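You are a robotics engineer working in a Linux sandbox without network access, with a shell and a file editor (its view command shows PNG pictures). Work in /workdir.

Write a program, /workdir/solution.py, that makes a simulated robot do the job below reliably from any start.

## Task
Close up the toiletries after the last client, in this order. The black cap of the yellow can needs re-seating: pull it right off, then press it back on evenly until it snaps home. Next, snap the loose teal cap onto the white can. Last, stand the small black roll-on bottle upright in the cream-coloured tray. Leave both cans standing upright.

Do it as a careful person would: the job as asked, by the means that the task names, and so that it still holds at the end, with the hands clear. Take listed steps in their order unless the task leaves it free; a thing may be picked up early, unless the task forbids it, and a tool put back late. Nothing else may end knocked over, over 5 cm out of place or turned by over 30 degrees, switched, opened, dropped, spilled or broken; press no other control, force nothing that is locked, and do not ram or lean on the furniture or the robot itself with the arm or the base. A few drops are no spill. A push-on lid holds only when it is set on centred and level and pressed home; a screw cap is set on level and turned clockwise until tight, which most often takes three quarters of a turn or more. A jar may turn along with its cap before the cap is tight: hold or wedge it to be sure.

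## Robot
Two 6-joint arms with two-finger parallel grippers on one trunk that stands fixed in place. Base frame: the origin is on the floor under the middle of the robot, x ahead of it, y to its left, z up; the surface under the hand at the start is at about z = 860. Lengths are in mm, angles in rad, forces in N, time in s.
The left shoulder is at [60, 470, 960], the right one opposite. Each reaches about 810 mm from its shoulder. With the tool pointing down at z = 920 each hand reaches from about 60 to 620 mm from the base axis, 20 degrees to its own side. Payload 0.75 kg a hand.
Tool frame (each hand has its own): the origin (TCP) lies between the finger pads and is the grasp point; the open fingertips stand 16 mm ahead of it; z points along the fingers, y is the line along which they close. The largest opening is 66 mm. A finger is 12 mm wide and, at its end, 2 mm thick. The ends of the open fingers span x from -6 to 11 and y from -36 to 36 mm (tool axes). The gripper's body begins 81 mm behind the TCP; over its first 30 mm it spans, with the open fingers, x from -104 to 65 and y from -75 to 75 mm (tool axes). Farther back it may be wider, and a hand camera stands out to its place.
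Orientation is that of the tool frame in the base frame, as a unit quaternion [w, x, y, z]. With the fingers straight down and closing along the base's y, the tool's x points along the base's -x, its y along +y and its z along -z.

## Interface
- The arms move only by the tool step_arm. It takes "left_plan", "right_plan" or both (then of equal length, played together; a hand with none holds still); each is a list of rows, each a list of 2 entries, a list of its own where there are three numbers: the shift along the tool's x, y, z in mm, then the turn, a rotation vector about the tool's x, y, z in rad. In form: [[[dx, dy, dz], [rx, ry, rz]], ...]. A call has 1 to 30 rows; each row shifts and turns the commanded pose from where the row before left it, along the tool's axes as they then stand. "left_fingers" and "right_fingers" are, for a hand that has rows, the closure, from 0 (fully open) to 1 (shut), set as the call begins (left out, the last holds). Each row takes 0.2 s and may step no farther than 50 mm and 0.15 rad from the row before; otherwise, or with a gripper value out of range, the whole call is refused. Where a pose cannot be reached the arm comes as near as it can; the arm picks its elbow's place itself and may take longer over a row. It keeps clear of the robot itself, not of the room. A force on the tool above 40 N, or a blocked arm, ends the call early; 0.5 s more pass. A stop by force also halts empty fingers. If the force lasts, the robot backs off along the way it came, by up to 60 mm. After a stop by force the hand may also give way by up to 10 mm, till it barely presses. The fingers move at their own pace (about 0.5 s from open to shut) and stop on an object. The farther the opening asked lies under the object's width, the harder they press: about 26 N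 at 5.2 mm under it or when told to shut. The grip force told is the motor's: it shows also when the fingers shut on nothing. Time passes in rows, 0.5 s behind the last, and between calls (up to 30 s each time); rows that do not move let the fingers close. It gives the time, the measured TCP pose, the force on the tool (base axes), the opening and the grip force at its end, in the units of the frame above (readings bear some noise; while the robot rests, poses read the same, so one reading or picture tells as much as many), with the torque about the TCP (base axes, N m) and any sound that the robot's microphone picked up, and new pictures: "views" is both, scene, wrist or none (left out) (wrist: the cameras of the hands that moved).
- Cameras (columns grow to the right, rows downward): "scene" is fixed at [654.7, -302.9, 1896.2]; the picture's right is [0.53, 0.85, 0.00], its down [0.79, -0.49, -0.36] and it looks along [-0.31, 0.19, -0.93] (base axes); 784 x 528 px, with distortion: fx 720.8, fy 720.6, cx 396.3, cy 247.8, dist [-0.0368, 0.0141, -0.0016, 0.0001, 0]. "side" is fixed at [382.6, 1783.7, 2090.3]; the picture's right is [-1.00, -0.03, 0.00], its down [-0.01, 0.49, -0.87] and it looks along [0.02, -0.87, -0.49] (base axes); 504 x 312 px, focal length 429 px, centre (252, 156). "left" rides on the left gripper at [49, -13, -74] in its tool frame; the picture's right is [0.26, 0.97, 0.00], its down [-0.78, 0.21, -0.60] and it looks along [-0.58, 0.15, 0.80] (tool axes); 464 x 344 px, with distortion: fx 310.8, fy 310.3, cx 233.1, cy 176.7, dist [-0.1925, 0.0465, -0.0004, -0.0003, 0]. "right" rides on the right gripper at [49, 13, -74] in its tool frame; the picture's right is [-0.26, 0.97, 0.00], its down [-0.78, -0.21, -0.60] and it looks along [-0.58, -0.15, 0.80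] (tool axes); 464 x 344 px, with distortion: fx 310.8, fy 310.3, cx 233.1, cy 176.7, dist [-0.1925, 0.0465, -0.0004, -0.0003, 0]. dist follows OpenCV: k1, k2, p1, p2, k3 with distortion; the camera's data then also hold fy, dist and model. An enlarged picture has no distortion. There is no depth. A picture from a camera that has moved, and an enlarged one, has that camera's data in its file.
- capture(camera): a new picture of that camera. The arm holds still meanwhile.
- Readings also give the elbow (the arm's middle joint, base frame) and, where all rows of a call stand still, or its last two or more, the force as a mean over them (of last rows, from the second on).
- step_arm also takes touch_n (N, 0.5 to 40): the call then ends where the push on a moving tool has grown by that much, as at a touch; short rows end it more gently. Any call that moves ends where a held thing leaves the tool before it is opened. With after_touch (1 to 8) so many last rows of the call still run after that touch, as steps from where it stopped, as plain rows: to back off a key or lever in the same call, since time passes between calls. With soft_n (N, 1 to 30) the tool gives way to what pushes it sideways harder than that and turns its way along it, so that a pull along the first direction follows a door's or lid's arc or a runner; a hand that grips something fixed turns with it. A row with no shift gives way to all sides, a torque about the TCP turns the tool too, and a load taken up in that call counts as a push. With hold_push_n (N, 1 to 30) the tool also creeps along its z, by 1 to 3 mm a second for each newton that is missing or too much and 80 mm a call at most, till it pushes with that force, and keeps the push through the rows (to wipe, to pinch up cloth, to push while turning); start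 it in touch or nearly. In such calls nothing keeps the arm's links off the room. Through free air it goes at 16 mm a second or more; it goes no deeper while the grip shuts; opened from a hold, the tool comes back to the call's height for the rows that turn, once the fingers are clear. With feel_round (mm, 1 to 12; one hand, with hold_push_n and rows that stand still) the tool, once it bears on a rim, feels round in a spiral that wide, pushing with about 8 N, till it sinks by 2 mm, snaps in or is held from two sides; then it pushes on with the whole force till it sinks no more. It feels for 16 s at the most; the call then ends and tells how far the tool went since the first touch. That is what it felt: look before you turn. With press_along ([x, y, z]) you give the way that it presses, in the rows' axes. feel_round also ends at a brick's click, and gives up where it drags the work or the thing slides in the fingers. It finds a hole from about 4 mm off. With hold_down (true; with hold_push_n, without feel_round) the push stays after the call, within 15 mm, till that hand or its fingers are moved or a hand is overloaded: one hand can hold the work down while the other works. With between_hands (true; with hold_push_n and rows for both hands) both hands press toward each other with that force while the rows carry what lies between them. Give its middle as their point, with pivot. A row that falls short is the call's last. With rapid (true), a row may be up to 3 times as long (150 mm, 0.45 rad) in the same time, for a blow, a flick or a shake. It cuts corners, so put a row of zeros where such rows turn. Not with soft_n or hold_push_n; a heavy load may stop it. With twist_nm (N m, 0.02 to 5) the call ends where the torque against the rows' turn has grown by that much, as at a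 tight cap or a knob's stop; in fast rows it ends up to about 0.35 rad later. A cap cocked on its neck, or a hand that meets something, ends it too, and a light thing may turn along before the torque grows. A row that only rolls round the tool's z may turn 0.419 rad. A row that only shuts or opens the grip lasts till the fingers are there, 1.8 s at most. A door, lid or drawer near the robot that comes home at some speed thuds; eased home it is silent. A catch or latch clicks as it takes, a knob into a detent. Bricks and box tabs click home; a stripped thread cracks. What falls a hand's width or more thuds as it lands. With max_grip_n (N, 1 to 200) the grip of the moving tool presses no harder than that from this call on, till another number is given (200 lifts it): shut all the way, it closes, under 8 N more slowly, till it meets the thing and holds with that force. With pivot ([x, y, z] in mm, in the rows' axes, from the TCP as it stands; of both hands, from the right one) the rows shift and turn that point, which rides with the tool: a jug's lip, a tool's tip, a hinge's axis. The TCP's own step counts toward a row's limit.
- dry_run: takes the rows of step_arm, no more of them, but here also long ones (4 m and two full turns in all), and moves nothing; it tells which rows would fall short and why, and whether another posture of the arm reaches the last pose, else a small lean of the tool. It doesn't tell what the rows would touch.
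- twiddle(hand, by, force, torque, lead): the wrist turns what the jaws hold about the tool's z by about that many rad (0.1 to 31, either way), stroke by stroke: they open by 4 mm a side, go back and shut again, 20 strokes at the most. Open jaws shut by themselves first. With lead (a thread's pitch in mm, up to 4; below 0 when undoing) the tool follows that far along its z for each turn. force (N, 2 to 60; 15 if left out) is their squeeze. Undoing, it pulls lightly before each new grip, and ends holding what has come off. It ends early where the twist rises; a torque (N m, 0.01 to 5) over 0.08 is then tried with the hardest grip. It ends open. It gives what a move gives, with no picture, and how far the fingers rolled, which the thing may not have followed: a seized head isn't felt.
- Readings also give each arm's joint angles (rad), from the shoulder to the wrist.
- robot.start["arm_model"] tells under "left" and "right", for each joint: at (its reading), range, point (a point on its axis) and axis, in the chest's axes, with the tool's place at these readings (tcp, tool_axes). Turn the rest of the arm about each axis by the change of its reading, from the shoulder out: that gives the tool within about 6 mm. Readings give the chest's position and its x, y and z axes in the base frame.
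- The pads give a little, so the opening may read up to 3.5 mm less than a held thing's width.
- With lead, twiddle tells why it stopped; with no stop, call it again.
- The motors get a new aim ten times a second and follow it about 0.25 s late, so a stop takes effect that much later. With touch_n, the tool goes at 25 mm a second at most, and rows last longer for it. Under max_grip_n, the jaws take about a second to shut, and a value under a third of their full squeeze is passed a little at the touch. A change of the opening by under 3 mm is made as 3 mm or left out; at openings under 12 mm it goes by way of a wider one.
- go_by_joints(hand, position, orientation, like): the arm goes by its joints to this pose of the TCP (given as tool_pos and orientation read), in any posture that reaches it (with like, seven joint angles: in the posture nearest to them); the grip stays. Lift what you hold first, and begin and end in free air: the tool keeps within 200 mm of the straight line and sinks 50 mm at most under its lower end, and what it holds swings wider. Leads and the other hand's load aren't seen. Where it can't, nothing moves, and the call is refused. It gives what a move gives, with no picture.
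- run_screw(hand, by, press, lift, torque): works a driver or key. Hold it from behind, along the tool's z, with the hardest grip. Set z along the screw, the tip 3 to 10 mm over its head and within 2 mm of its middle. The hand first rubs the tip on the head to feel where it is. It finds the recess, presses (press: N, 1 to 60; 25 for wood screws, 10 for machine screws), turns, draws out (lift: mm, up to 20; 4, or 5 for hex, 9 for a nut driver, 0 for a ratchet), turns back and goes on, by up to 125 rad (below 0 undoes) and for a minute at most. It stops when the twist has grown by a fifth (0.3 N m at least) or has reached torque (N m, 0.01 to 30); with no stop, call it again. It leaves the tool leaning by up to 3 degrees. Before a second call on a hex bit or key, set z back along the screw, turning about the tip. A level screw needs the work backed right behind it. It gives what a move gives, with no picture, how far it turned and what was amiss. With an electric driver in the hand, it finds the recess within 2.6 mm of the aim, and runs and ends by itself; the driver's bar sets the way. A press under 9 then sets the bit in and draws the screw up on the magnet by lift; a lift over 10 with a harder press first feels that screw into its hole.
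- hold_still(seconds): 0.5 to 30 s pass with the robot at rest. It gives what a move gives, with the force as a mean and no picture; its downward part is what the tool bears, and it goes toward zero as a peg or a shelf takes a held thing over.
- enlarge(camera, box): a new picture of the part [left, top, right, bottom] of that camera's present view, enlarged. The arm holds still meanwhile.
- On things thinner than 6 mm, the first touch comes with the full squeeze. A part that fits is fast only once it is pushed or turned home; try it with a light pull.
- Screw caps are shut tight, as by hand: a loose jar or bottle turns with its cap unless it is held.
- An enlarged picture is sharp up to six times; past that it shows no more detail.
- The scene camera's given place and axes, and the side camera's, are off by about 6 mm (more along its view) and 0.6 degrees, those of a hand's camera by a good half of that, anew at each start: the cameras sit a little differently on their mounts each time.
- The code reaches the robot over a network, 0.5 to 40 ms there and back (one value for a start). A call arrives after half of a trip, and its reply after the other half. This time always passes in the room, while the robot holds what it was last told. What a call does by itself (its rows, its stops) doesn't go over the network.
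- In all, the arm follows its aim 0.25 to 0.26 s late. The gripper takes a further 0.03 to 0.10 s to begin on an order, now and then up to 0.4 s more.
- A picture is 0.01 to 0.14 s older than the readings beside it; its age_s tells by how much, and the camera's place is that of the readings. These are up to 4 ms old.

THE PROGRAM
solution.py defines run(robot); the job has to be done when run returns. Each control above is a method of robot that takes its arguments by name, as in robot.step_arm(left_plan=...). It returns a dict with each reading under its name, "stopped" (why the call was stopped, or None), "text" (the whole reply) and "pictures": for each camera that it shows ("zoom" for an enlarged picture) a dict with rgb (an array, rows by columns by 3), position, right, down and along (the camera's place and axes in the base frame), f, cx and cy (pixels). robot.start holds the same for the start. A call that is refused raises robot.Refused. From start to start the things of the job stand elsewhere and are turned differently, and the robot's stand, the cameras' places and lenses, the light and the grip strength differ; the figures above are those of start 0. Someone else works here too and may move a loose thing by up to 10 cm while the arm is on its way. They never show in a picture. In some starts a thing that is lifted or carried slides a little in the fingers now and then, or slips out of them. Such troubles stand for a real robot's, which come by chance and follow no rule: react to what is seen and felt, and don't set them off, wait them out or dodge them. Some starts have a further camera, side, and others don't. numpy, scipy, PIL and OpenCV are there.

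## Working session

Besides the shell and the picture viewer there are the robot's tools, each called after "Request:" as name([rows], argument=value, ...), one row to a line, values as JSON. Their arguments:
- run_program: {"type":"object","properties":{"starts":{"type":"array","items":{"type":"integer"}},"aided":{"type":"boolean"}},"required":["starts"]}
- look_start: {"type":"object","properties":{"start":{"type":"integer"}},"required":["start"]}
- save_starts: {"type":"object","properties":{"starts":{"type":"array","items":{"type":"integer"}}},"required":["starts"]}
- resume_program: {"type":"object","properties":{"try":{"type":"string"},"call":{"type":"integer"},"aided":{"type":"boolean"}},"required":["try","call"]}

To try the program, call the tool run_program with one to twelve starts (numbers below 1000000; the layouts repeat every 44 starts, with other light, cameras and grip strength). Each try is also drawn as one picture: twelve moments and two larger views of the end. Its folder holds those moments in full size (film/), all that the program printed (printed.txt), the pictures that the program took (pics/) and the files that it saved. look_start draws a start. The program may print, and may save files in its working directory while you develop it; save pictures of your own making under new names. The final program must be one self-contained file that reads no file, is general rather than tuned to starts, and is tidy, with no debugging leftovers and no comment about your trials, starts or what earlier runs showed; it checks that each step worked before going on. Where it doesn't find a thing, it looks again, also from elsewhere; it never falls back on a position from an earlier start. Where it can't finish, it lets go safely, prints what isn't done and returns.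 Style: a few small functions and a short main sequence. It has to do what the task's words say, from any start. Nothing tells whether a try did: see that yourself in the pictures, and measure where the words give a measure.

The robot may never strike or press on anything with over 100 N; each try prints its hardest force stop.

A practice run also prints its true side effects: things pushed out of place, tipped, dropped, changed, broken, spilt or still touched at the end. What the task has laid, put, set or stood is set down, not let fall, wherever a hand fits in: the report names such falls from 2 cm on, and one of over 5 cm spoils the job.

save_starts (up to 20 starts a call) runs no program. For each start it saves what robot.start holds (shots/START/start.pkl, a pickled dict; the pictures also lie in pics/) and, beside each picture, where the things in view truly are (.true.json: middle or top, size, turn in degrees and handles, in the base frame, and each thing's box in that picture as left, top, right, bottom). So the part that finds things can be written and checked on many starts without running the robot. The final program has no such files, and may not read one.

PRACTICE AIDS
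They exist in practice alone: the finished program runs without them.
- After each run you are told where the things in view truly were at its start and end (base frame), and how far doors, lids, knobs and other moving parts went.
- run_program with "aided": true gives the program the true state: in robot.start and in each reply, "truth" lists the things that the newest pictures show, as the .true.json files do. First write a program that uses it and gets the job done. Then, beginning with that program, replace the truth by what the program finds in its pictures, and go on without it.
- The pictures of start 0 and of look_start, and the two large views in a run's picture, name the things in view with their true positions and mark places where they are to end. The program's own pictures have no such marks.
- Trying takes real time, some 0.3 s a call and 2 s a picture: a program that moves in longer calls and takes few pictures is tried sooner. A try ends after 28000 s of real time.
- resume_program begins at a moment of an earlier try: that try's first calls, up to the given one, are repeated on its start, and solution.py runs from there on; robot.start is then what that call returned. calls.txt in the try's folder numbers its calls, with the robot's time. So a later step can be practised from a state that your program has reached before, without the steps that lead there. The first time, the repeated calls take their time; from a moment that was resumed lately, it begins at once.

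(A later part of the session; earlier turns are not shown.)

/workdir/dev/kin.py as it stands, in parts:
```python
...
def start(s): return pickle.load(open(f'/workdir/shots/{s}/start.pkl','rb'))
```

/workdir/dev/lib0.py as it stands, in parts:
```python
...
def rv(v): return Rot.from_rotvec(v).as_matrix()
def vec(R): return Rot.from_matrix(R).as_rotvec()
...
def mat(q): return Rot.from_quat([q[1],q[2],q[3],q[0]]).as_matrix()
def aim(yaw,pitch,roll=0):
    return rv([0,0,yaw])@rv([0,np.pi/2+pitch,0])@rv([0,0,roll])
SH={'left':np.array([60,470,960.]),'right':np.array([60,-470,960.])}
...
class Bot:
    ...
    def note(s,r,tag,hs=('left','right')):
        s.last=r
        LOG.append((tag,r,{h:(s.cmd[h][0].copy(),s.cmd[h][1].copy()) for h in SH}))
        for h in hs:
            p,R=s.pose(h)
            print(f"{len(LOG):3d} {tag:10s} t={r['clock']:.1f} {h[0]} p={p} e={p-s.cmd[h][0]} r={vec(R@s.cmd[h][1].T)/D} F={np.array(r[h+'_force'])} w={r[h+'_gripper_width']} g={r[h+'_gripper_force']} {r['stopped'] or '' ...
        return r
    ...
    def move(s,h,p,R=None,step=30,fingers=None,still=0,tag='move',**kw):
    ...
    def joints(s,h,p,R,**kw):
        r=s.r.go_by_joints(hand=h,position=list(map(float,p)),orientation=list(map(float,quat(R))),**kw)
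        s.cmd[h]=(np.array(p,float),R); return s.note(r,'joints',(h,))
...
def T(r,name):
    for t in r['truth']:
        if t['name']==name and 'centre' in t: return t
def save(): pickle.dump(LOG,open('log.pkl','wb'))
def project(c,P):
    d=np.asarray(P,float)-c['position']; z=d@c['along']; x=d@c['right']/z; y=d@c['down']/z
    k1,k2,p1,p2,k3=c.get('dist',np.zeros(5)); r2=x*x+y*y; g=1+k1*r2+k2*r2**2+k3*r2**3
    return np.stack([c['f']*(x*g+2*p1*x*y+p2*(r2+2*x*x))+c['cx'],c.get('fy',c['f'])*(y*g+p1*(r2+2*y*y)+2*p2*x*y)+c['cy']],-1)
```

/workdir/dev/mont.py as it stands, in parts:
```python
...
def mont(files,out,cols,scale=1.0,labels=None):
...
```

View /tmp/m1.png

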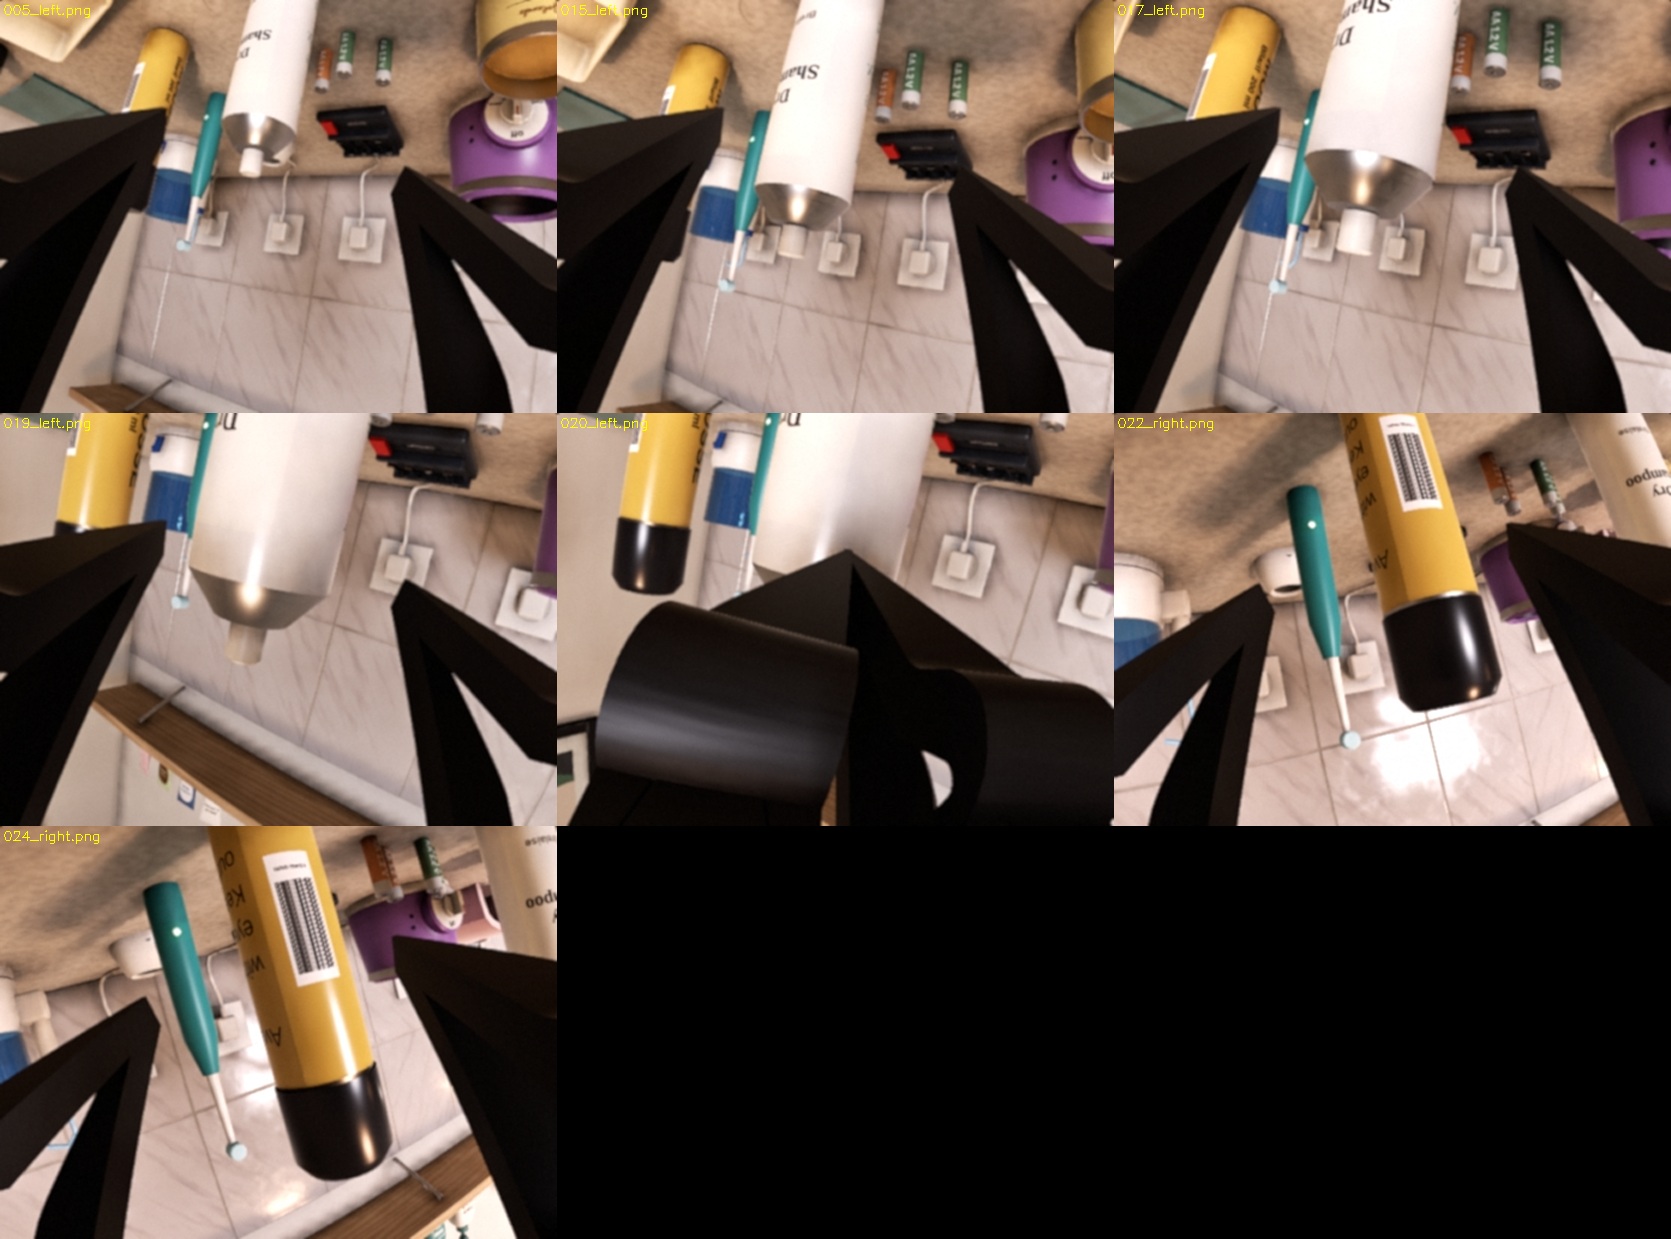

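View /tmp/m2.png

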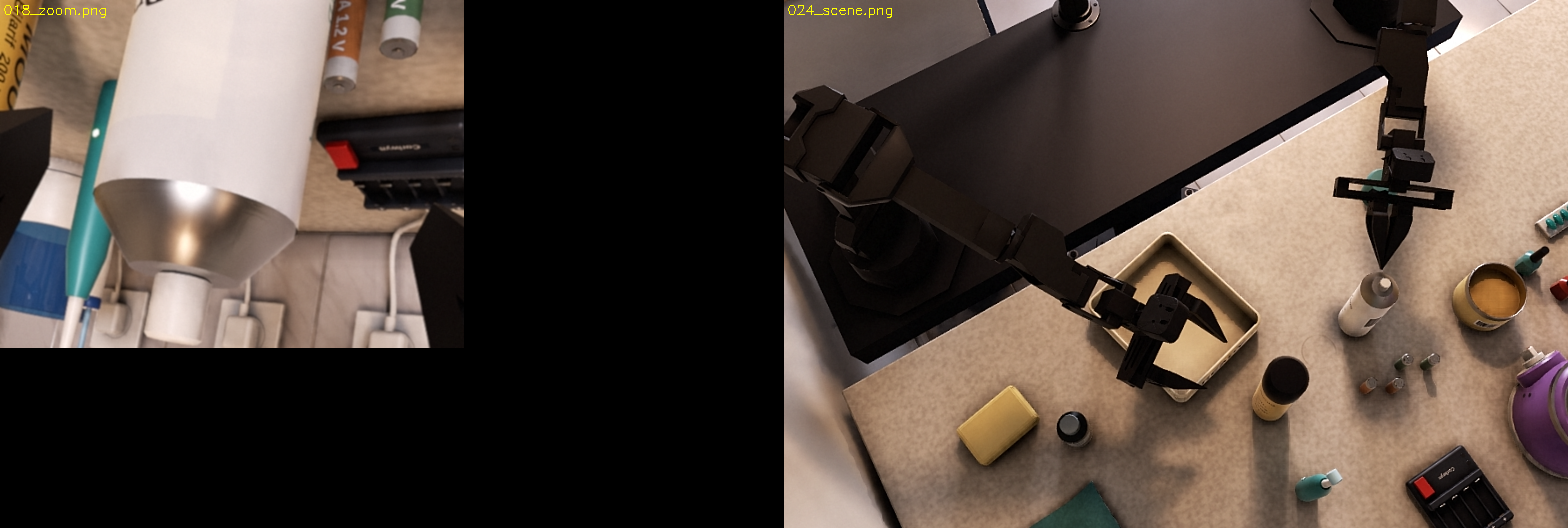

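```bash
cd /workdir; cat >> dev/lib0.py <<'E'
def fk(h,q):
    s=-1 if h=='left' else 1
    R=rv([0,0,s*q[0]])@rv([0,q[1],0]); e=SH[h]+R@[60,0,300]
    R=R@rv([0,q[3]-np.pi/2,0]); w=e+R@[300,0,0]
    R=R@rv([s*q[4],0,0])@rv([0,q[5],0])@rv([s*q[6],0,0])
    return w+R@[199.3,0,0],R@rv([0,np.pi/2,0])
def ik(h,p,R,near=None):
    s=-1 if h=='left' else 1
    w=p-R[:,2]*199.3-SH[h]; r=np.hypot(w[0],w[1]); d=np.linalg.norm(w); L=np.hypot(60,300)
    if d>L+300-0.01: return None
    q0=np.arctan2(w[1],w[0]); up=np.arctan2(w[2],r)
    q1=np.pi/2-up-np.arccos((L*L+d*d-9e4)/(2*L*d))-np.arctan2(60,300)
    pf=np.arccos((9e4+d*d-L*L)/(600*d))-up
    M=(rv([0,0,q0])@rv([0,pf,0])).T@R@rv([0,-np.pi/2,0])
    best=None
    for sg in (1,-1):
        b=sg*np.arccos(np.clip(M[0,0],-1,1)); a=np.arctan2(sg*M[1,0],-sg*M[2,0]); c=np.arctan2(sg*M[0,1],sg*M[0,2])
        q=np.array([s*q0,q1,0,pf-q1+np.pi/2,s*a,b,s*c]); ref=np.zeros(7) if near is None else np.array(near)
        if best is None or np.abs(q-ref)[4:].sum()<np.abs(best-ref)[4:].sum(): best=q
    return best
def jac(h,q):
    p,R=fk(h,q); J=np.zeros((6,7))
    for i in range(7):
        d=np.array(q,float); d[i]+=1e-5; p1,R1=fk(h,d); J[:3,i]=(p1-p)/1e-5/1000; J[3:,i]=vec(R1@R.T)/1e-5
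    return J
E
cat > dev/a1.py <<'E'
import sys; from lib0 import *
L=pickle.load(open(sys.argv[1]+'/log.pkl','rb'))
np.set_printoptions(precision=1,suppress=True,linewidth=200,floatmode='fixed')
for i,(tag,r,cmd) in enumerate(L):
  if cmd is None: continue
  for h in sys.argv[2:]:
    q=np.array(r[h+'_joint angles']); qc=ik(h,*cmd[h],q); qm=ik(h,np.array(r[h+'_tool_pos']),mat(r[h+'_orientation']),q)
    tau=jac(h,q).T@np.r_[r[h+'_force'],r[h+'_ft_torque']]
    k=[0,1,3,4,5,6]
    print(i+1,h[0],'qc',qc[k]*1000,'e',(q-qc)[k]*1000,'tau',tau[k],'fk',fk(h,q)[0]-r[h+'_tool_pos'])
E
cd dev; python3 a1.py ../runs/005_start0 left | head -13; python3 a1.py ../runs/005_start0 right | tail -3
```

```text
1 l qc [ 691.0  -89.7 1738.1    0.0  707.8   -0.0] e [ -7.0  24.7 -12.1  16.0  15.2 -14.0] tau [ 0.3 -0.3 -5.6  0.0 -3.2 -0.1] fk [-0.1 -0.1  0.2]
2 l qc [ 691.0  -89.7 1738.1    0.0  707.8   -0.0] e [ -9.0  23.7  -8.1  21.0   9.2 -19.0] tau [ 0.0  0.3 -4.7 -0.0 -2.7 -0.0] fk [-0.1 -0.2  0.1]
3 l qc [ 691.0  -89.7 1738.1    0.0  707.8   -0.0] e [-10.0  23.7  -7.1  23.0   8.2 -19.0] tau [ 0.3  0.3 -4.0  0.0 -2.3 -0.0] fk [ 0.1 -0.2 -0.2]
4 l qc [ 691.0  -89.2 1744.2    0.0  701.2   -0.0] e [-10.0  21.2  -6.2  21.0   8.8 -19.0] tau [ 0.5  0.1 -5.2  0.2 -2.9  0.0] fk [0.2 0.3 0.7]
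5 l qc [ 691.0  -88.6 1750.2    0.0  694.6   -0.0] e [-10.0  20.6  -8.2  21.0   8.4 -17.0] tau [-0.2 -0.2 -5.1  0.0 -2.8  0.0] fk [0.4 0.0 0.7]
6 l qc [ 691.0  -88.0 1756.2    0.0  688.0   -0.0] e [-10.0  20.0 -11.2  21.0  10.0 -17.0] tau [-0.3 -0.3 -5.1  0.0 -2.8  0.0] fk [0.5 0.0 0.5]
7 l qc [ 691.0  -88.6 1750.2    0.0  694.6   -0.0] e [ -9.0  20.6  -5.2  21.0   3.4 -17.0] tau [-0.0  0.9 -4.1  0.1 -2.7  0.0] fk [ 0.3 -0.5  0.6]
8 l qc [ 691.0  -89.2 1744.2    0.0  701.2   -0.0] e [ -9.0  19.2   0.8  21.0  -1.2 -19.0] tau [-0.5  1.7 -1.8 -0.1 -1.8  0.1] fk [ 0.1 -0.3  1.2]
9 l qc [ 691.0  -89.7 1738.1    0.0  707.8   -0.0] e [ -9.0  19.7   6.9  17.0   1.2 -14.0] tau [-0.7  4.1  3.4 -0.2  0.7  0.0] fk [0.4 0.3 0.9]
10 l qc [ 691.0  111.4 1731.2    0.0  513.6   -0.0] e [ -9.0 -13.4   8.8  21.0  13.4 -17.0] tau [-0.3  0.8  4.9 -0.1  2.9 -0.0] fk [ 0.1  0.1 -0.4]
11 l qc [ 691.0  272.2 1506.5    0.0  577.6    0.0] e [ -7.0 -12.2  15.5  16.0  -3.6 -14.0] tau [-0.9  1.5  6.0 -0.1  3.1  0.0] fk [-0.2 -0.1  0.2]
12 l qc [ 691.0  211.5 1854.4   -0.0 -146.1   -0.0] e [  2.0  31.5 -16.4   2.0  22.1   5.0] tau [ 0.5  3.0 -2.6 -0.0 -0.5  0.0] fk [-0.2 -0.5  0.5]
13 l qc [ 691.0  211.5 1854.4   -0.0 -146.1   -0.0] e [  2.0  31.5 -11.4  14.0  10.1  -9.0] tau [-0.0  2.7 -2.5  0.0 -0.7  0.0] fk [-0.2 -0.5 -0.9]
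14 r qc [   1.3 -386.4 1835.6   -2.0 1698.4   -3.0] e [-6.3 -2.6  7.4  2.0 -0.4 -6.0] tau [0.2 1.2 3.6 0.1 0.8 0.0] fk [0.1 0.0 0.4]
15 r qc [ 617.5  135.1 1699.6    0.0  521.5    0.0] e [  0.5 -13.1  10.4 -19.0  17.5  17.0] tau [-0.6  0.7  4.7 -0.1  2.8  0.0] fk [0.1 0.1 1.1]
16 r qc [ 617.5  183.4 2007.7   -0.0  -96.7   -0.0] e [  0.5  -7.4  -3.7  23.0  10.7 -37.0] tau [-0.7 -3.3 -3.0  0.0 -1.0  0.0] fk [-0.1  0.2 -0.1]
```

```bash
cd /workdir/dev; cat > vis0.py <<'E'
from lib0 import *
import json
def load(path):
    c=json.load(open(path[:-4]+'.json')); c={k:(np.array(v) if isinstance(v,list) else v) for k,v in c.items()}
    c['rgb']=cv2.imread(path)[:,:,::-1].copy(); return c
def outline(c,foot,axis,prof):
    axis=np.array(axis,float); foot=np.array(foot,float)
    d=c['position']-foot; hz=d@axis; e1=d-hz*axis; dist=np.linalg.norm(e1); e1/=dist; e2=np.cross(axis,e1)
    P=lambda r,z,ph: foot+np.multiply.outer(z,axis)+np.multiply.outer(r*np.cos(ph),e1)+np.multiply.outer(r*np.sin(ph),e2)
    out=[]
    for r,z in prof:
        ph=np.linspace(-np.pi,np.pi,90); out.append(P(r,np.full(90,z),ph))
    for (r0,z0),(r1,z1) in zip(prof,prof[1:]):
        if z1==z0: continue
        k=(r1-r0)/(z1-z0); cs=(r0+k*(hz-z0))/dist
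        if abs(cs)<1:
            for s in (1,-1): out.append(P(np.linspace(r0,r1,20),np.linspace(z0,z1,20),s*np.arccos(cs)))
    return out
def draw(c,items,S=2):
    im=cv2.resize(c['rgb'][:,:,::-1],None,fx=S,fy=S,interpolation=cv2.INTER_CUBIC)
    for foot,axis,prof in items:
        for L in outline(c,foot,axis,prof):
            d=L-c['position']; z=d@c['along']; ok=(z>5)&(np.hypot(d@c['right'],d@c['down'])<1.2*z)
            for p in project(c,L[ok]): cv2.circle(im,(int((p[0])*S),int((p[1])*S)),1,(0,255,0),-1)
    return im
CAN=[(25,0),(25,152),(14,168),(6.5,168),(6.5,180)]
CAP=[(27.5,151),(27.5,192),(21,200)]
Z=[0,0,1]
E
python3 -c "
from vis0 import *; from mont import mont
it=[([540,73,860],Z,CAN),([574,-105,860],Z,CAN[:2]),([574,-105,860],Z,CAP),([700,-130,860],Z,[(15,0),(8,150),(3,222)])]
mont([draw(load('../runs/005_start0/pics/'+n+'.png'),it) for n in ['005_left','017_left','019_left','024_right']],'/tmp/m1.png',2,0.9)
"
```

```text
(no output)
```

View /tmp/m1.png

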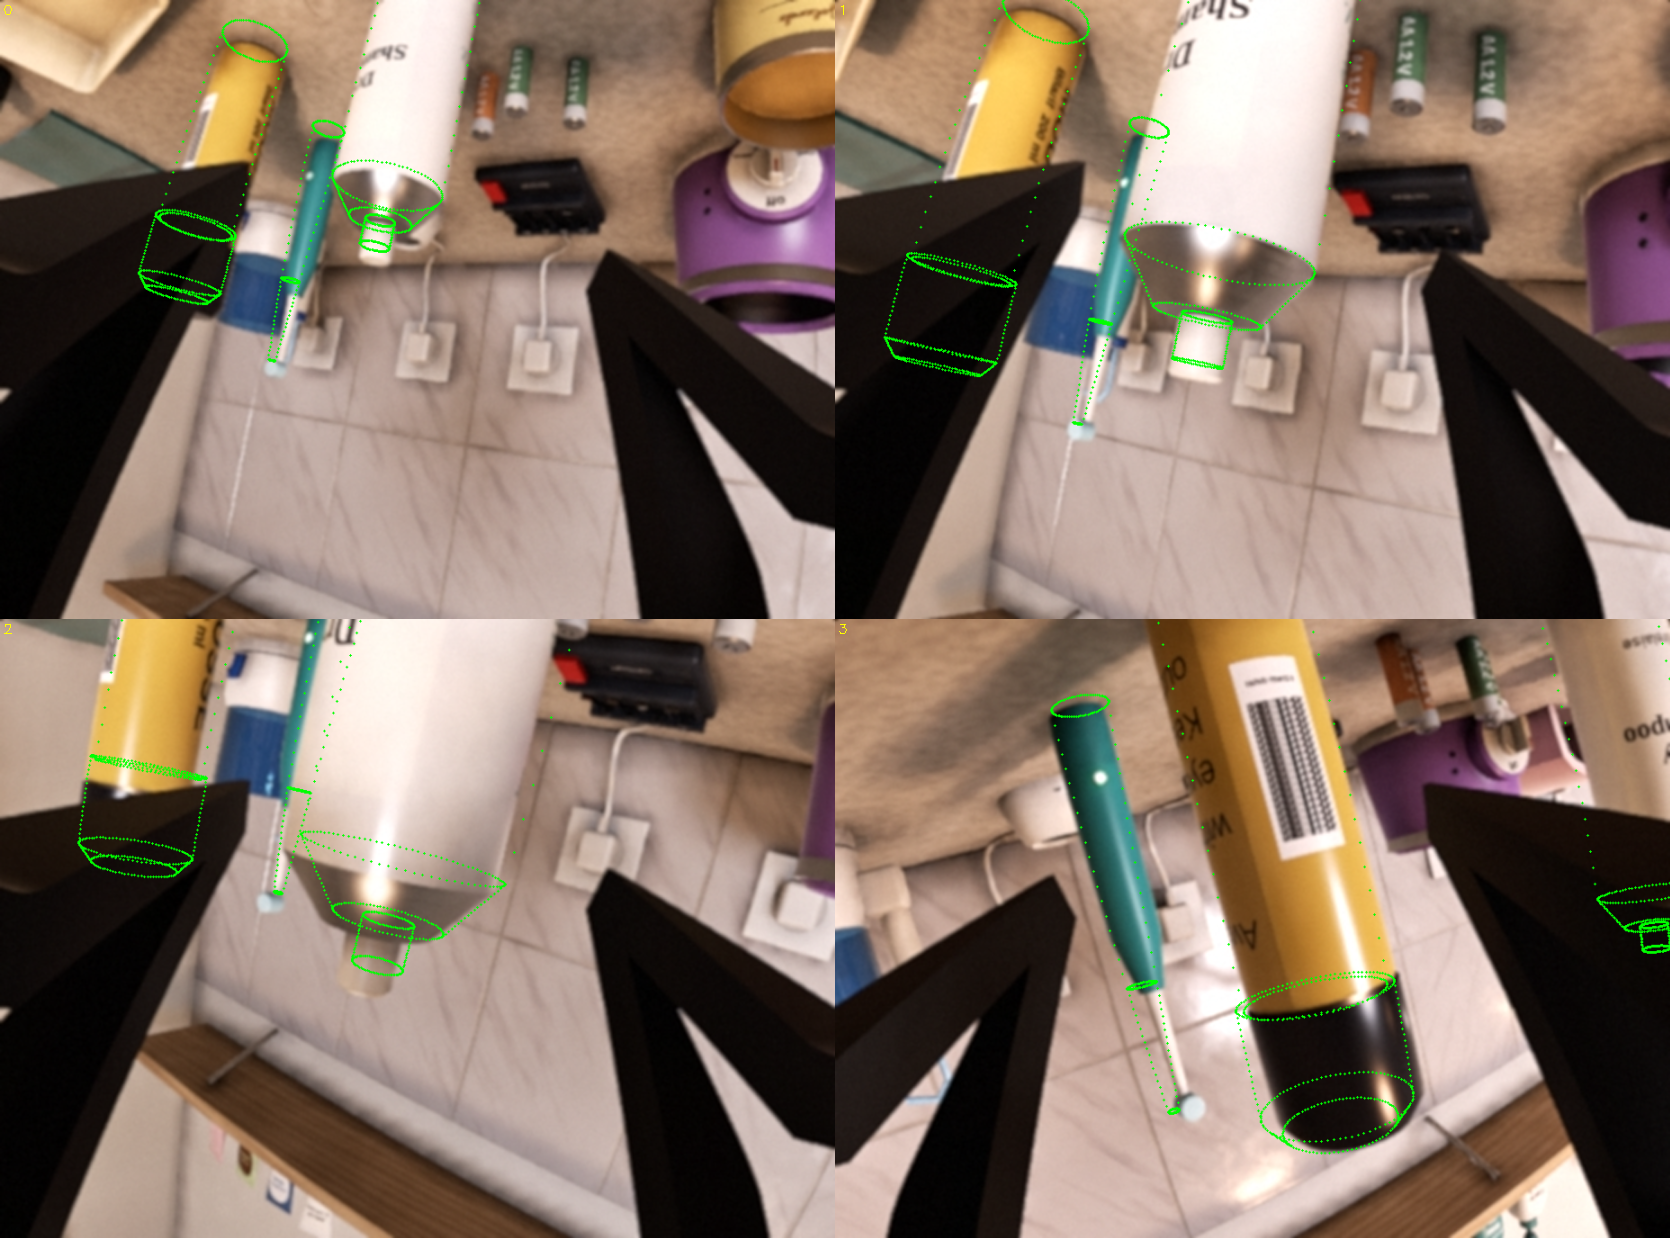

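```bash
cd /workdir; cat > dev/e2.py <<'E'
import io,contextlib
def run(robot):
    b=Bot(robot); h='left'
    with contextlib.redirect_stdout(io.StringIO()):
        R=aim(-0.5,45*D); p=np.array([500,200,1120.])
        b.joints(h,p,R)
        b.move(h,p,still=4)
        q0=ik(h,p,R)
        for j in [0,1,3,4,5,6]:
            for d in [8,16,24,32,40,32,24,16,8,0,-8,-16,-24,-32,-40,0]:
                q=q0.copy(); q[j]+=d/1000
                b.move(h,*fk(h,q),tag=f'j{j} {d}')
        for i in range(3):
            r=robot.hold_still(seconds=3); b.note(r,'hold',(h,))
    save()
E
cat dev/lib0.py dev/e2.py > solution.py
```

```text
(no output)
```

Request:
run_program(starts=[0])

```text
start 0: the program ran to its end; ended at 85 s after 101 calls; force stops 0; side effects: none; picture: runs/006_start0/film.png
truly, at the start (base frame, mm): mousse can middle [574.0, -105.0, 950.0], turned 141.0 degrees; dry shampoo can middle [540.0, 73.0, 950.0], turned -65.0 degrees; roll on bottle middle [465.0, -360.0, 904.0], turned 82.0 degrees; sorting tray top [395.0, -156.0, 864.0], turned 103.0 degrees; bath sponge middle [400.0, -450.0, 876.0]; dry shampoo cap middle [390.0, 230.0, 884.0], turned -90.0 degrees; sorting tray middle [395.0, -156.0, 882.0], turned 103.0 degrees; mousse cap middle [574.0, -105.0, 1035.0], turned 141.0 degrees; glass cloth middle [652.0, -482.0, 863.0], its own corners [[534.0, -376.0, 863.0], [544.0, -593.0, 863.0], [763.0, -584.0, 863.0], [754.0, -367.0, 863.0]], 100% lying open; rechargeable battery middle [630.0, 88.0, 885.0], turned -90.0 degrees
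truly, at the end (base frame, mm): mousse can middle [574.0, -105.0, 950.0], turned 141.0 degrees; dry shampoo can middle [540.0, 73.0, 950.0], turned -65.0 degrees; roll on bottle middle [465.0, -360.0, 904.0], turned 82.0 degrees; sorting tray top [395.0, -156.0, 864.0], turned 103.0 degrees; bath sponge middle [400.0, -450.0, 876.0]; dry shampoo cap middle [390.0, 230.0, 884.0], turned -90.0 degrees; wax tin middle [620.0, 250.0, 895.0], turned -90.0 degrees; rechargeable battery middle [650.0, 120.0, 885.0], turned -90.0 degrees; rechargeable battery middle [630.0, 88.0, 885.0], turned -90.0 degrees; nail polish bottle middle [610.0, 350.0, 896.0], turned -70.0 degrees; wax warmer dial middle [723.0, 240.0, 903.0], turned to 0.0 degrees (shut 0.0, open 240.0); rechargeable battery middle [650.0, 56.0, 885.0], turned -90.0 degrees; rechargeable battery middle [630.0, 24.0, 885.0], turned -90.0 degrees; mousse cap middle [574.0, -105.0, 1035.0], turned 141.0 degrees; nail polish bottle middle [670.0, 370.0, 896.0], turned -90.0 degrees; teal gel nail stand middle [580.0, 450.0, 873.0], turned -90.0 degrees
truly, parts that move: wax warmer dial turns from 0 (shut) to 240 (open) degrees: 0 at the start, 0 to 0 on the way, 0 at the end
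```

```bash
cd /workdir/dev; python3 -c "
from lib0 import *
L=pickle.load(open('../runs/006_start0/log.pkl','rb'))
h='left'; q0=ik(h,*L[0][2][h]); k=[0,1,3,4,5,6]
np.set_printoptions(precision=0,suppress=True,linewidth=200)
print(q0*1000)
for i in (0,1,-3,-2,-1): print(L[i][0],(np.array(L[i][1][h+'_joint angles'])-q0)[k]*1000, L[i][1]['clock'])
for n,j in enumerate(k):
  S=L[2+16*n:18+16*n]
  print('joint',j); print(np.array([int(t.split()[1]) for t,_,_ in S],float))
  Q=np.array([(np.array(r[h+'_joint angles'])-q0)[k]*1000 for t,r,_ in S]).T
  for a in range(6): print(('*' if a==n else ' '),' '.join(f'{x:4.0f}' for x in Q[a]))
"
```

```text
[ 569.   52.    0. 1504.  -68.  803.   96.]
joints [ 5. 42. -5. -5. 10. 12.] 2.1
move [ 5. 41. -3. -5.  9. 12.] 3.6
hold [ 2. 13.  6. -2.  3. -7.] 77.5
hold [ 2. 13.  6. -2.  3. -7.] 81.0
hold [ 2. 13.  6. -2.  3. -7.] 84.5
joint 0
[  8.  16.  24.  32.  40.  32.  24.  16.   8.   0.  -8. -16. -24. -32. -40.   0.]
*    7   16   24   28   35   33   28   21   16    3   -5  -16  -23  -30  -40   -7
    41   41   41   41   39   39   39   39   37   37   37   37   35   35   35   34
    -3   -1   -1   -1   -1   -1   -1   -1    0    0    0    0    0    2    2    7
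    -4   -4   -5   -2    3    0    2    0   -9    3    3    7    7    7   10    7
     9    9    9    9    9    9    9    9    9    9    9    7    5    5    5    5
     7    3    3    7   -3   -2   -3   -3    5   -2   -2   -7   -7   -7   -9   -7
joint 1
[  8.  16.  24.  32.  40.  32.  24.  16.   8.   0.  -8. -16. -24. -32. -40.   0.]
    -2   -2   -2   -2   -2   -2   -2   -2   -2   -2   -2   -2   -2   -2   -2   -2
*   34   34   34   34   37   37   39   39   39   37   28   25   13    6   -0    4
     9   11   11   11   11    9    9    9    7    7    7    7    7    7    7    7
     0    0   -2    5    3    3    2    2    0    5    5    5    5    5    5    3
     3    0    2    2    3    9    9    9    9    7    3    3    3    3    5    0
    -0    2    2   -9   -7   -7   -7   -7   -7   -7   -7   -7   -5   -7   -7   -5
joint 3
[  8.  16.  24.  32.  40.  32.  24.  16.   8.   0.  -8. -16. -24. -32. -40.   0.]
    -2   -2   -0    2    2    2    2    2    2    2    2    2    2    2    2    2
     4    4    6    6    6    6    6    6    6    6    6    6    6    6    6    7
*    9   14   21   30   39   39   39   30   27   20   11    4   -5  -12  -22   -5
     2    2   -2   -4   -5   -2    0    0    0    0    0    0    0    0    0    0
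     0    2    2    2    2    7    3    3    0    2    3    3    3    3    3    2
    -5   -5   -2   -0   -0   -0   -0   -0   -0   -0   -0   -0   -0   -0   -0   -0
joint 4
[  8.  16.  24.  32.  40.  32.  24.  16.   8.   0.  -8. -16. -24. -32. -40.   0.]
     2    2    2    2    2    2    2    2    2    2    2    2    2    2    2    2
     7    7    7    7    7    7    7    7    7    7    7    7    9    9    9    9
     0    0    0    0    0    2    2    2    4    6    6    6    6    6    6    7
*    3   10   17   23   28   31   26   21    7   -2   -7  -14  -25  -35  -44  -14
     3    5    7    7    7    2    3    3    2    2    2    2    2    2    2    2
    -0   -0   -0    2    3    3    3    3    3    3    3    3    3    3    5    9
joint 5
[  8.  16.  24.  32.  40.  32.  24.  16.   8.   0.  -8. -16. -24. -32. -40.   0.]
     3    3    3    3    3    2    2    2    2    2    2    2    2    2    2    2
     9    9    9    9    9    9    9    9    9    9    9    9    9   11   11   11
     6    7    7    7    7    7    7    6    6    6    6    6    6    6    6    6
    -5   -5   -5   -5   -5    2    2    2    2    2    2    2    2    2    2   -4
*    9   12   26   28   35   37   37   24   21   10   -4   -9  -11  -23  -39   -9
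     9    9    9    9    9   -5   -5   -5   -5   -5   -5   -5   -5   -5   -5    2
joint 6
[  8.  16.  24.  32.  40.  32.  24.  16.   8.   0.  -8. -16. -24. -32. -40.   0.]
     2    2    2    2    2    2    2    2    2    2    2    2    2    2    2    2
    11   11   11   11   11   11   11   11   11   11   11   11   11   11   11   11
     6    6    6    6    6    6    6    6    6    6    6    6    6    6    6    6
    -4   -4   -4   -4   -5   -2   -2   -2   -2   -4   -4   -5   -7   -9   -4   -2
     0    0    0    0    0    0    0    0    0    0    0    0    0    0    0    2
*    9    9   19   31   44   38   30   21   14    9   -0   -5  -10  -16  -38   -7
```

```bash
cd /workdir/dev; python3 -c "
from vis0 import *; from mont import mont; from kin import start
out=[]
for h in ['left','right']:
  A=[];F=[]
  for s in range(60):
    st=start(s); c=st['pictures'][h]; g=c['rgb'].astype(float).max(2); A.append(g<45); F.append((c['f'],c['cx'],c['cy'],c['dist'][0]))
    if s<3:
      R=mat(st[h+'_orientation']); print(R.T@(c['position']-st[h+'_tool_pos']),np.round(R.T@c['along']*1000))
  print(np.min(F,0),np.max(F,0))
  M=(np.mean(A,0)*255).astype(np.uint8); out.append(cv2.applyColorMap(M,cv2.COLORMAP_JET))
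for s in (3,7):
  c=start(s)['pictures']['left']; out.append((255*(c['rgb'][:,:,::-1]/255.)**0.5).astype(np.uint8))
mont(out,'/tmp/m1.png',2,1.6)
"
```

```text
[ 48.84 -11.96 -73.93] [-577.  153.  802.]
[ 49.25 -13.31 -74.21] [-577.  154.  802.]
[ 47.97 -11.96 -74.54] [-576.  153.  803.]
[310.8  233.1  176.7   -0.19] [310.8  233.1  176.7   -0.19]
[ 48.39  13.14 -74.24] [-577. -153.  803.]
[ 48.62  12.85 -74.04] [-575. -151.  804.]
[ 48.62  12.96 -74.29] [-578. -152.  802.]
[310.8  233.1  176.7   -0.19] [310.8  233.1  176.7   -0.19]
```

View /tmp/m1.png

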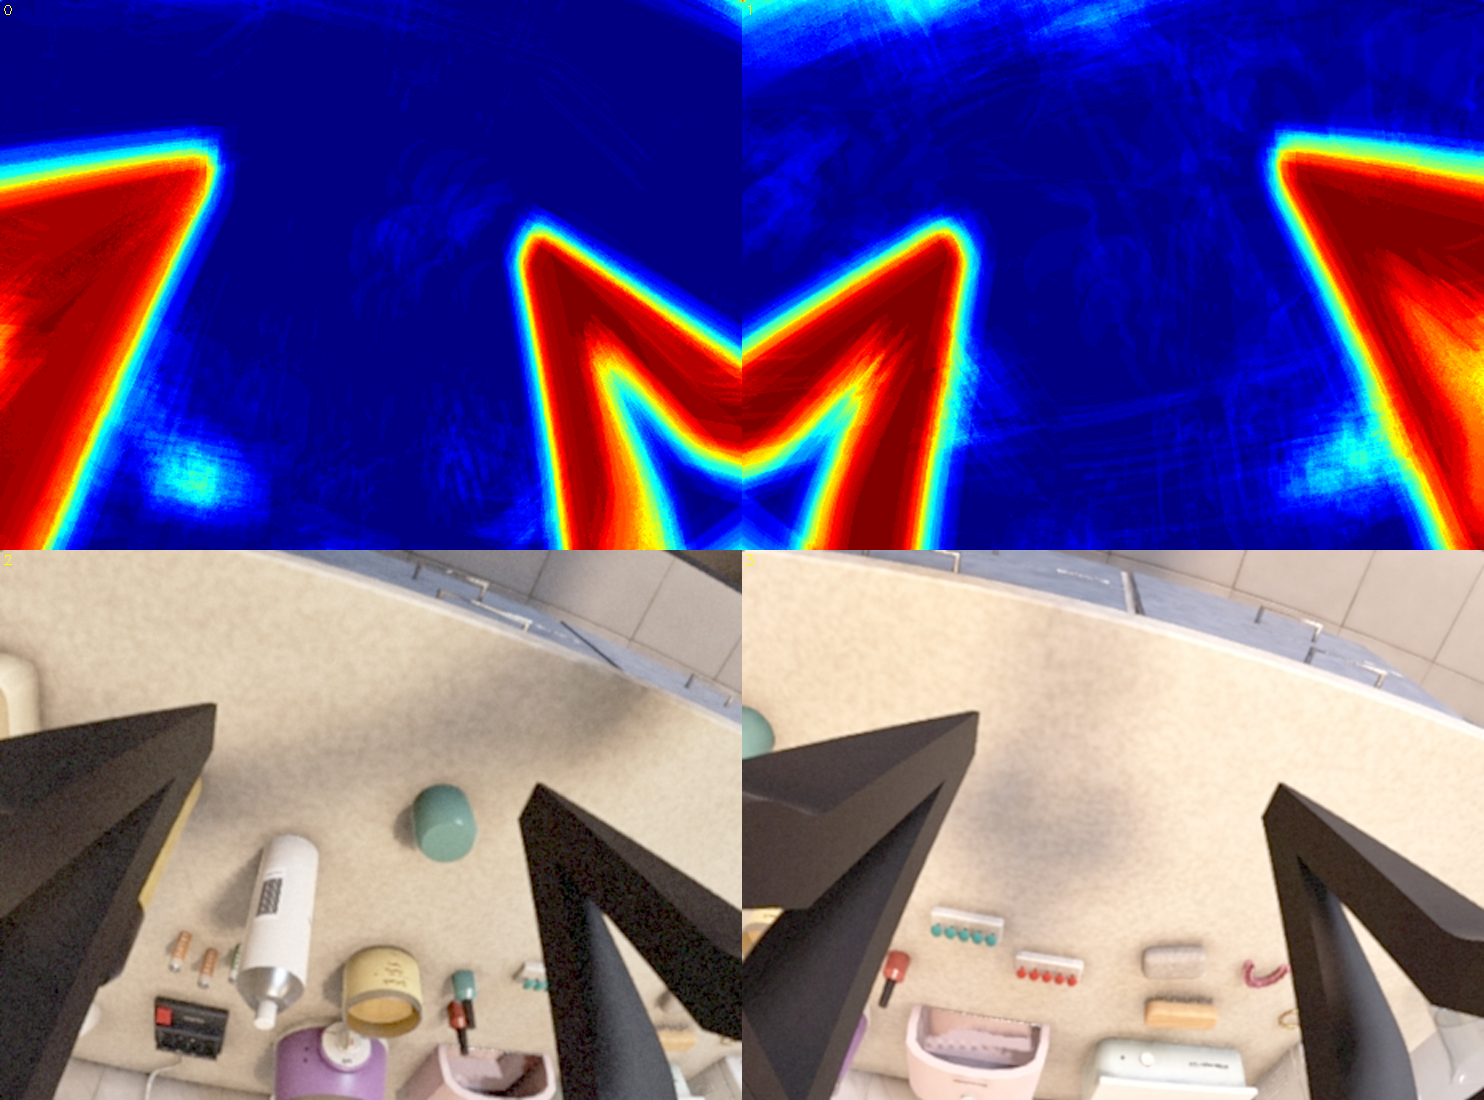

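```bash
cd /workdir/dev; cat > fit0.py <<'E'
UP=np.array([0.,0,1])
def unit(v): return v/np.maximum(np.linalg.norm(v,axis=-1,keepdims=True),1e-9)
class View:
    def __init__(s,c):
        s.c=c; s.eye=np.array(c['position'],float); s.axes=np.array([c['right'],c['down'],c['along']],float)
        s.rgb=c['rgb']; s.h,s.w=s.rgb.shape[:2]
        f=cv2.GaussianBlur(c['rgb'].astype(np.float32),(0,0),0.7)
        L=np.log(f+25); y=L.mean(2)
        s.img=np.dstack([y,1.5*(L[...,0]-L[...,1]),1.5*((L[...,0]+L[...,1])/2-L[...,2])])
        s.free=np.ones((s.h,s.w),np.uint8)
    def project(s,P):
        d=(P-s.eye)@s.axes.T; z=np.maximum(d[...,2],1); x=d[...,0]/z; y=d[...,1]/z; c=s.c
        k1,k2,p1,p2,_=c.get('dist',np.zeros(5)); r2=np.minimum(x*x+y*y,2); g=1+k1*r2+k2*r2**2
        return np.stack([c['f']*(x*g+2*p1*x*y+p2*(r2+2*x*x))+c['cx'],c.get('fy',c['f'])*(y*g+p1*(r2+2*y*y)+2*p2*x*y)+c['cy']],-1)
    def sees(s,uv):
        u,v=np.rint(uv[...,0]).astype(int),np.rint(uv[...,1]).astype(int)
        return (u>2)&(u<s.w-3)&(v>2)&(v<s.h-3)&(s.free[v.clip(0,s.h-1),u.clip(0,s.w-1)]>0)
    def edges(s,uv,n,reach):
        t=np.arange(-reach-1,reach+1.01,0.5); p=(uv[:,None]+t[None,:,None]*n[:,None]).astype(np.float32)
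        tg=(n[:,None,::-1]*[1,-1]).astype(np.float32)
        I=sum(cv2.remap(s.img,p+k*tg,None,cv2.INTER_LINEAR,borderMode=cv2.BORDER_REPLICATE) for k in (-1.5,0,1.5))/3
        g=np.linalg.norm(I[:,2:]-I[:,:-2],axis=2)
        a,b,c=g[:,:-2],g[:,1:-1],g[:,2:]; peak=(b>a)&(b>=c)&s.sees(p[:,2:-2])
        return t[2:-2]+0.25*(a-c)/np.minimum(a-2*b+c,-1e-9),np.where(peak,b/(b+0.03),0)
def outline(prof,foot,axis,eye,gap=2.5):
    d=eye-foot; hz=d@axis; e1=d-hz*axis; dist=np.linalg.norm(e1); e1=e1/dist; B=np.array([e1,np.cross(axis,e1),axis])
    pr=np.array([p[:2] for p in prof],float); pr=np.vstack([[0,pr[0,1]],pr,[0,pr[-1,1]]])
    sg=unit(np.diff(pr,axis=0)); front=lambda k,ph: sg[k,1]*(dist*np.cos(ph)-pr[k,0])-sg[k,0]*(hz-pr[k,1])>0
    P=[];T=[];K=[]
    for k in range(1,len(pr)-1):
        r,z=pr[k]; ph=np.linspace(-np.pi,np.pi,int(2*np.pi*r/gap),endpoint=False)
        a,b=front(k-1,ph),front(k,ph); ph=ph[(a|b) if len(prof[k-1])>2 else (a^b)]
        P.append(np.c_[r*np.cos(ph),r*np.sin(ph),z+0*ph]); T.append(np.c_[-np.sin(ph),np.cos(ph),0*ph]); K.append(np.c_[k+0*ph,0*ph,ph])
        if abs(sg[k,1])>0.2:
            cs=(r+sg[k,0]/sg[k,1]*(hz-z))/dist
            if abs(cs)<1:
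                n=max(2,int(np.linalg.norm(pr[k+1]-pr[k])/gap)); t=(np.arange(n)+.5)/n; q=pr[k]+t[:,None]*(pr[k+1]-pr[k])
                for ph in (np.arccos(cs),-np.arccos(cs)):
                    e=np.array([[np.cos(ph),np.sin(ph),0],[0,0,1]]); P.append(q@e); T.append(np.tile(sg[k]@e,(n,1))); K.append(np.c_[k+0*t,t,ph+0*t])
    P=np.vstack(P);T=np.vstack(T);K=np.vstack(K)
    ray=unit(np.array([dist,0,hz])-P); Q=P[:,None]+ray[:,None]*np.array([2,4,7,11,16,24,36,54,80,120])[:,None]
    hid=(np.hypot(Q[...,0],Q[...,1])<np.interp(Q[...,2],pr[1:-1,1]+1e-6*np.arange(len(pr)-2),pr[1:-1,0],0,0)-0.3).any(1)
    ok=~hid&(np.linalg.norm(np.cross(T,ray),axis=1)>0.25)
    return foot+P[ok]@B,T[ok]@B,K[ok],B
def normals(v,P,T):
    uv=v.project(P); t=unit(v.project(P+0.1*T)-uv); return uv,t[:,::-1]*[1,-1]
def refine(v,prof,foot,axis,reaches=(8,6,4,3,2,2),tilt=0.08,keep=None):
    foot=np.array(foot,float); axis0=axis=np.array(axis,float); mid=(prof[0][1]+prof[-1][1])/2
    for reach in reaches:
        P,T,K,B=outline(prof,foot,axis,v.eye); uv,n=normals(v,P,T); ok=v.sees(uv)
        if keep is not None: ok&=keep(P)
        if ok.sum()<12: return foot,axis,0,None
        P,uv,n,K=P[ok],uv[ok],n[ok],K[ok]; off,st=v.edges(uv,n,reach+2); c=foot+mid*axis
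        moves=[np.tile(e,(len(P),1)) for e in np.eye(3)]+[np.cross(e,P-c) for e in B[:2]]
        J=np.stack([((v.project(P+0.01*m/max(1,np.abs(m).max()))-uv)*n).sum(1)*100*max(1,np.abs(m).max()) for m in moves],1)
        x=np.zeros(5); prior=np.diag([1/15**2]*3+[1/tilt**2]*2); x0=np.r_[0,0,0,B[:2]@np.cross(axis,axis0)]
        for sig in (reach/1.5,reach/2.2,reach/3):
            w=st**2*np.exp(-0.5*((off-(J@x)[:,None])/sig)**2); k=w.argmax(1); i=np.arange(len(k)); W=w[i,k]/4
            x=np.linalg.solve(J.T@(W[:,None]*J)+prior,J.T@(W*off[i,k])+prior@x0)
        axis=rv(x[3:]@B[:2])@axis; foot=c+x[:3]-mid*axis
    res=off[i,k]-J@x
    return foot,axis,float((st[i,k]*np.exp(-0.5*res**2)).mean()),(P,uv,n,K,off[i,k],W*4,B)
def shift_search(v,prof,foot,axis,R=45):
    gx=cv2.Sobel(v.img,cv2.CV_32F,1,0)/8; gy=cv2.Sobel(v.img,cv2.CV_32F,0,1)/8; E=[]
    for a in np.arange(12)*np.pi/12:
        g=np.linalg.norm(gx*np.cos(a)+gy*np.sin(a),axis=2); o=np.linalg.norm(gy*np.cos(a)-gx*np.sin(a),axis=2)
        g=np.maximum(g-2*o,0); e=g/(g+0.03)*v.free
        E.append(np.pad(cv2.GaussianBlur(e.astype(np.float32),(0,0),1.3),R))
    out=[]; los=unit(foot+axis*prof[-1][1]*.8-v.eye); c=foot+axis*prof[-1][1]*.8; dist=np.linalg.norm(c-v.eye)
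    for sc in (0.92,0.96,1,1.04,1.08):
      for roll in (-0.07,-0.035,0,0.035,0.07):
        ax=rv(los*roll)@axis; f=c+los*dist*(sc-1)-ax*prof[-1][1]*.8
        P,T,_,_=outline(prof,f,ax,v.eye); uv,n=normals(v,P,T); ok=(uv>=0).all(1)&(uv<[v.w-1,v.h-1]).all(1)
        if ok.sum()<10: continue
        o=np.rint(np.arctan2(n[:,1],n[:,0])/np.pi*12).astype(int)%12; S=0
        for (a,b),k in zip(np.rint(uv[ok]).astype(int),o[ok]): S=S+E[k][b:b+2*R+1,a:a+2*R+1]
        j,i=np.unravel_index(S.argmax(),S.shape); cc=f+ax*prof[-1][1]*.8
        Jp=np.stack([v.project(cc+e)-v.project(cc) for e in v.axes[:2]],1)
        out.append((S.max()/ok.sum(),f+np.linalg.solve(Jp,[i-R,j-R])@v.axes[:2],ax))
    return sorted(out,key=lambda t:-t[0])
def locate(v,prof,foot,axis=UP,R=45,**kw):
    c=[refine(v,prof,f,a,**kw) for _,f,a in shift_search(v,prof,np.array(foot,float),np.array(axis,float),R)[:4]]
    return max(c,key=lambda t:t[2])
def show(v,fits,S=2):
    im=cv2.resize(v.rgb[:,:,::-1],None,fx=S,fy=S,interpolation=cv2.INTER_CUBIC)
    for f in fits:
        if f[3] is None: continue
        P,uv,n,K,off,W,B=f[3]
        for p,w in zip(uv,W): cv2.circle(im,(int((p[0]+.5)*S),int((p[1]+.5)*S)),1,(0,255,0) if w>0.15 else (0,0,255),-1)
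    return im
WHITE=[(25,0),(25,152,1),(14,168),(6.5,168),(6.5,180)]
CAP=[(27.5,0),(27.5,41),(21,49)]
YELLOW=[(25,0),(25,151),(27.5,151,1),(27.5,192),(21,200)]
ROLL=[(21,0),(21,60),(11,75),(11,88)]
E
cat > t1.py <<'E'
from vis0 import load; from lib0 import *; from mont import mont
exec(open('fit0.py').read())
d='../runs/005_start0/pics/'; ims=[]
for n,prof,f in [('002_zoom',WHITE,[540,73,860]),('001_zoom',YELLOW,[574,-105,860]),('003_zoom',CAP,[390,230,860]),('005_left',WHITE,[540,73,860]),('015_left',WHITE,[540,73,860]),('017_left',WHITE,[540,73,860]),('019_left',WHITE,[540,73,860]),('022_right',YELLOW,[574,-105,860]),('024_right',YELLOW,[574,-105,860])]:
    v=View(load(d+n+'.png')); t=time.time(); r=locate(v,prof,f,R=90 if 'zoom' in n else 45)
    print(n,r[0]+r[1]*prof[-1][1]-f-UP*prof[-1][1],r[1][:2]/D,round(r[2],2),round(time.time()-t,2)); ims.append(show(v,[r],1 if 'zoom' in n else 1.5))
mont(ims,'/tmp/m1.png',3,0.9)
E
python3 t1.py
```

```text
002_zoom [10.39 -9.71  2.74] [-0.06 -1.19] 0.67 1.09
001_zoom [  3.94   8.34 -57.65] [-0.28  0.76] 0.71 0.91
003_zoom [ -1.04  20.35 -56.46] [-0.61  0.28] 0.79 0.89
005_left [-5.57  4.91  7.7 ] [-1.62  2.17] 0.68 0.46
015_left [-3.88  3.9   3.09] [-0.45  1.35] 0.68 0.45
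017_left [-4.1   2.38  2.13] [-0.65  1.37] 0.61 0.46
019_left [-3.76 -0.34  0.35] [ 3.85 -0.32] 0.58 0.43
022_right [ 1.85  6.28 -1.85] [1.32 4.16] 0.67 0.48
024_right [-4.79  2.95 -2.74] [-1.54  2.38] 0.61 0.49
```

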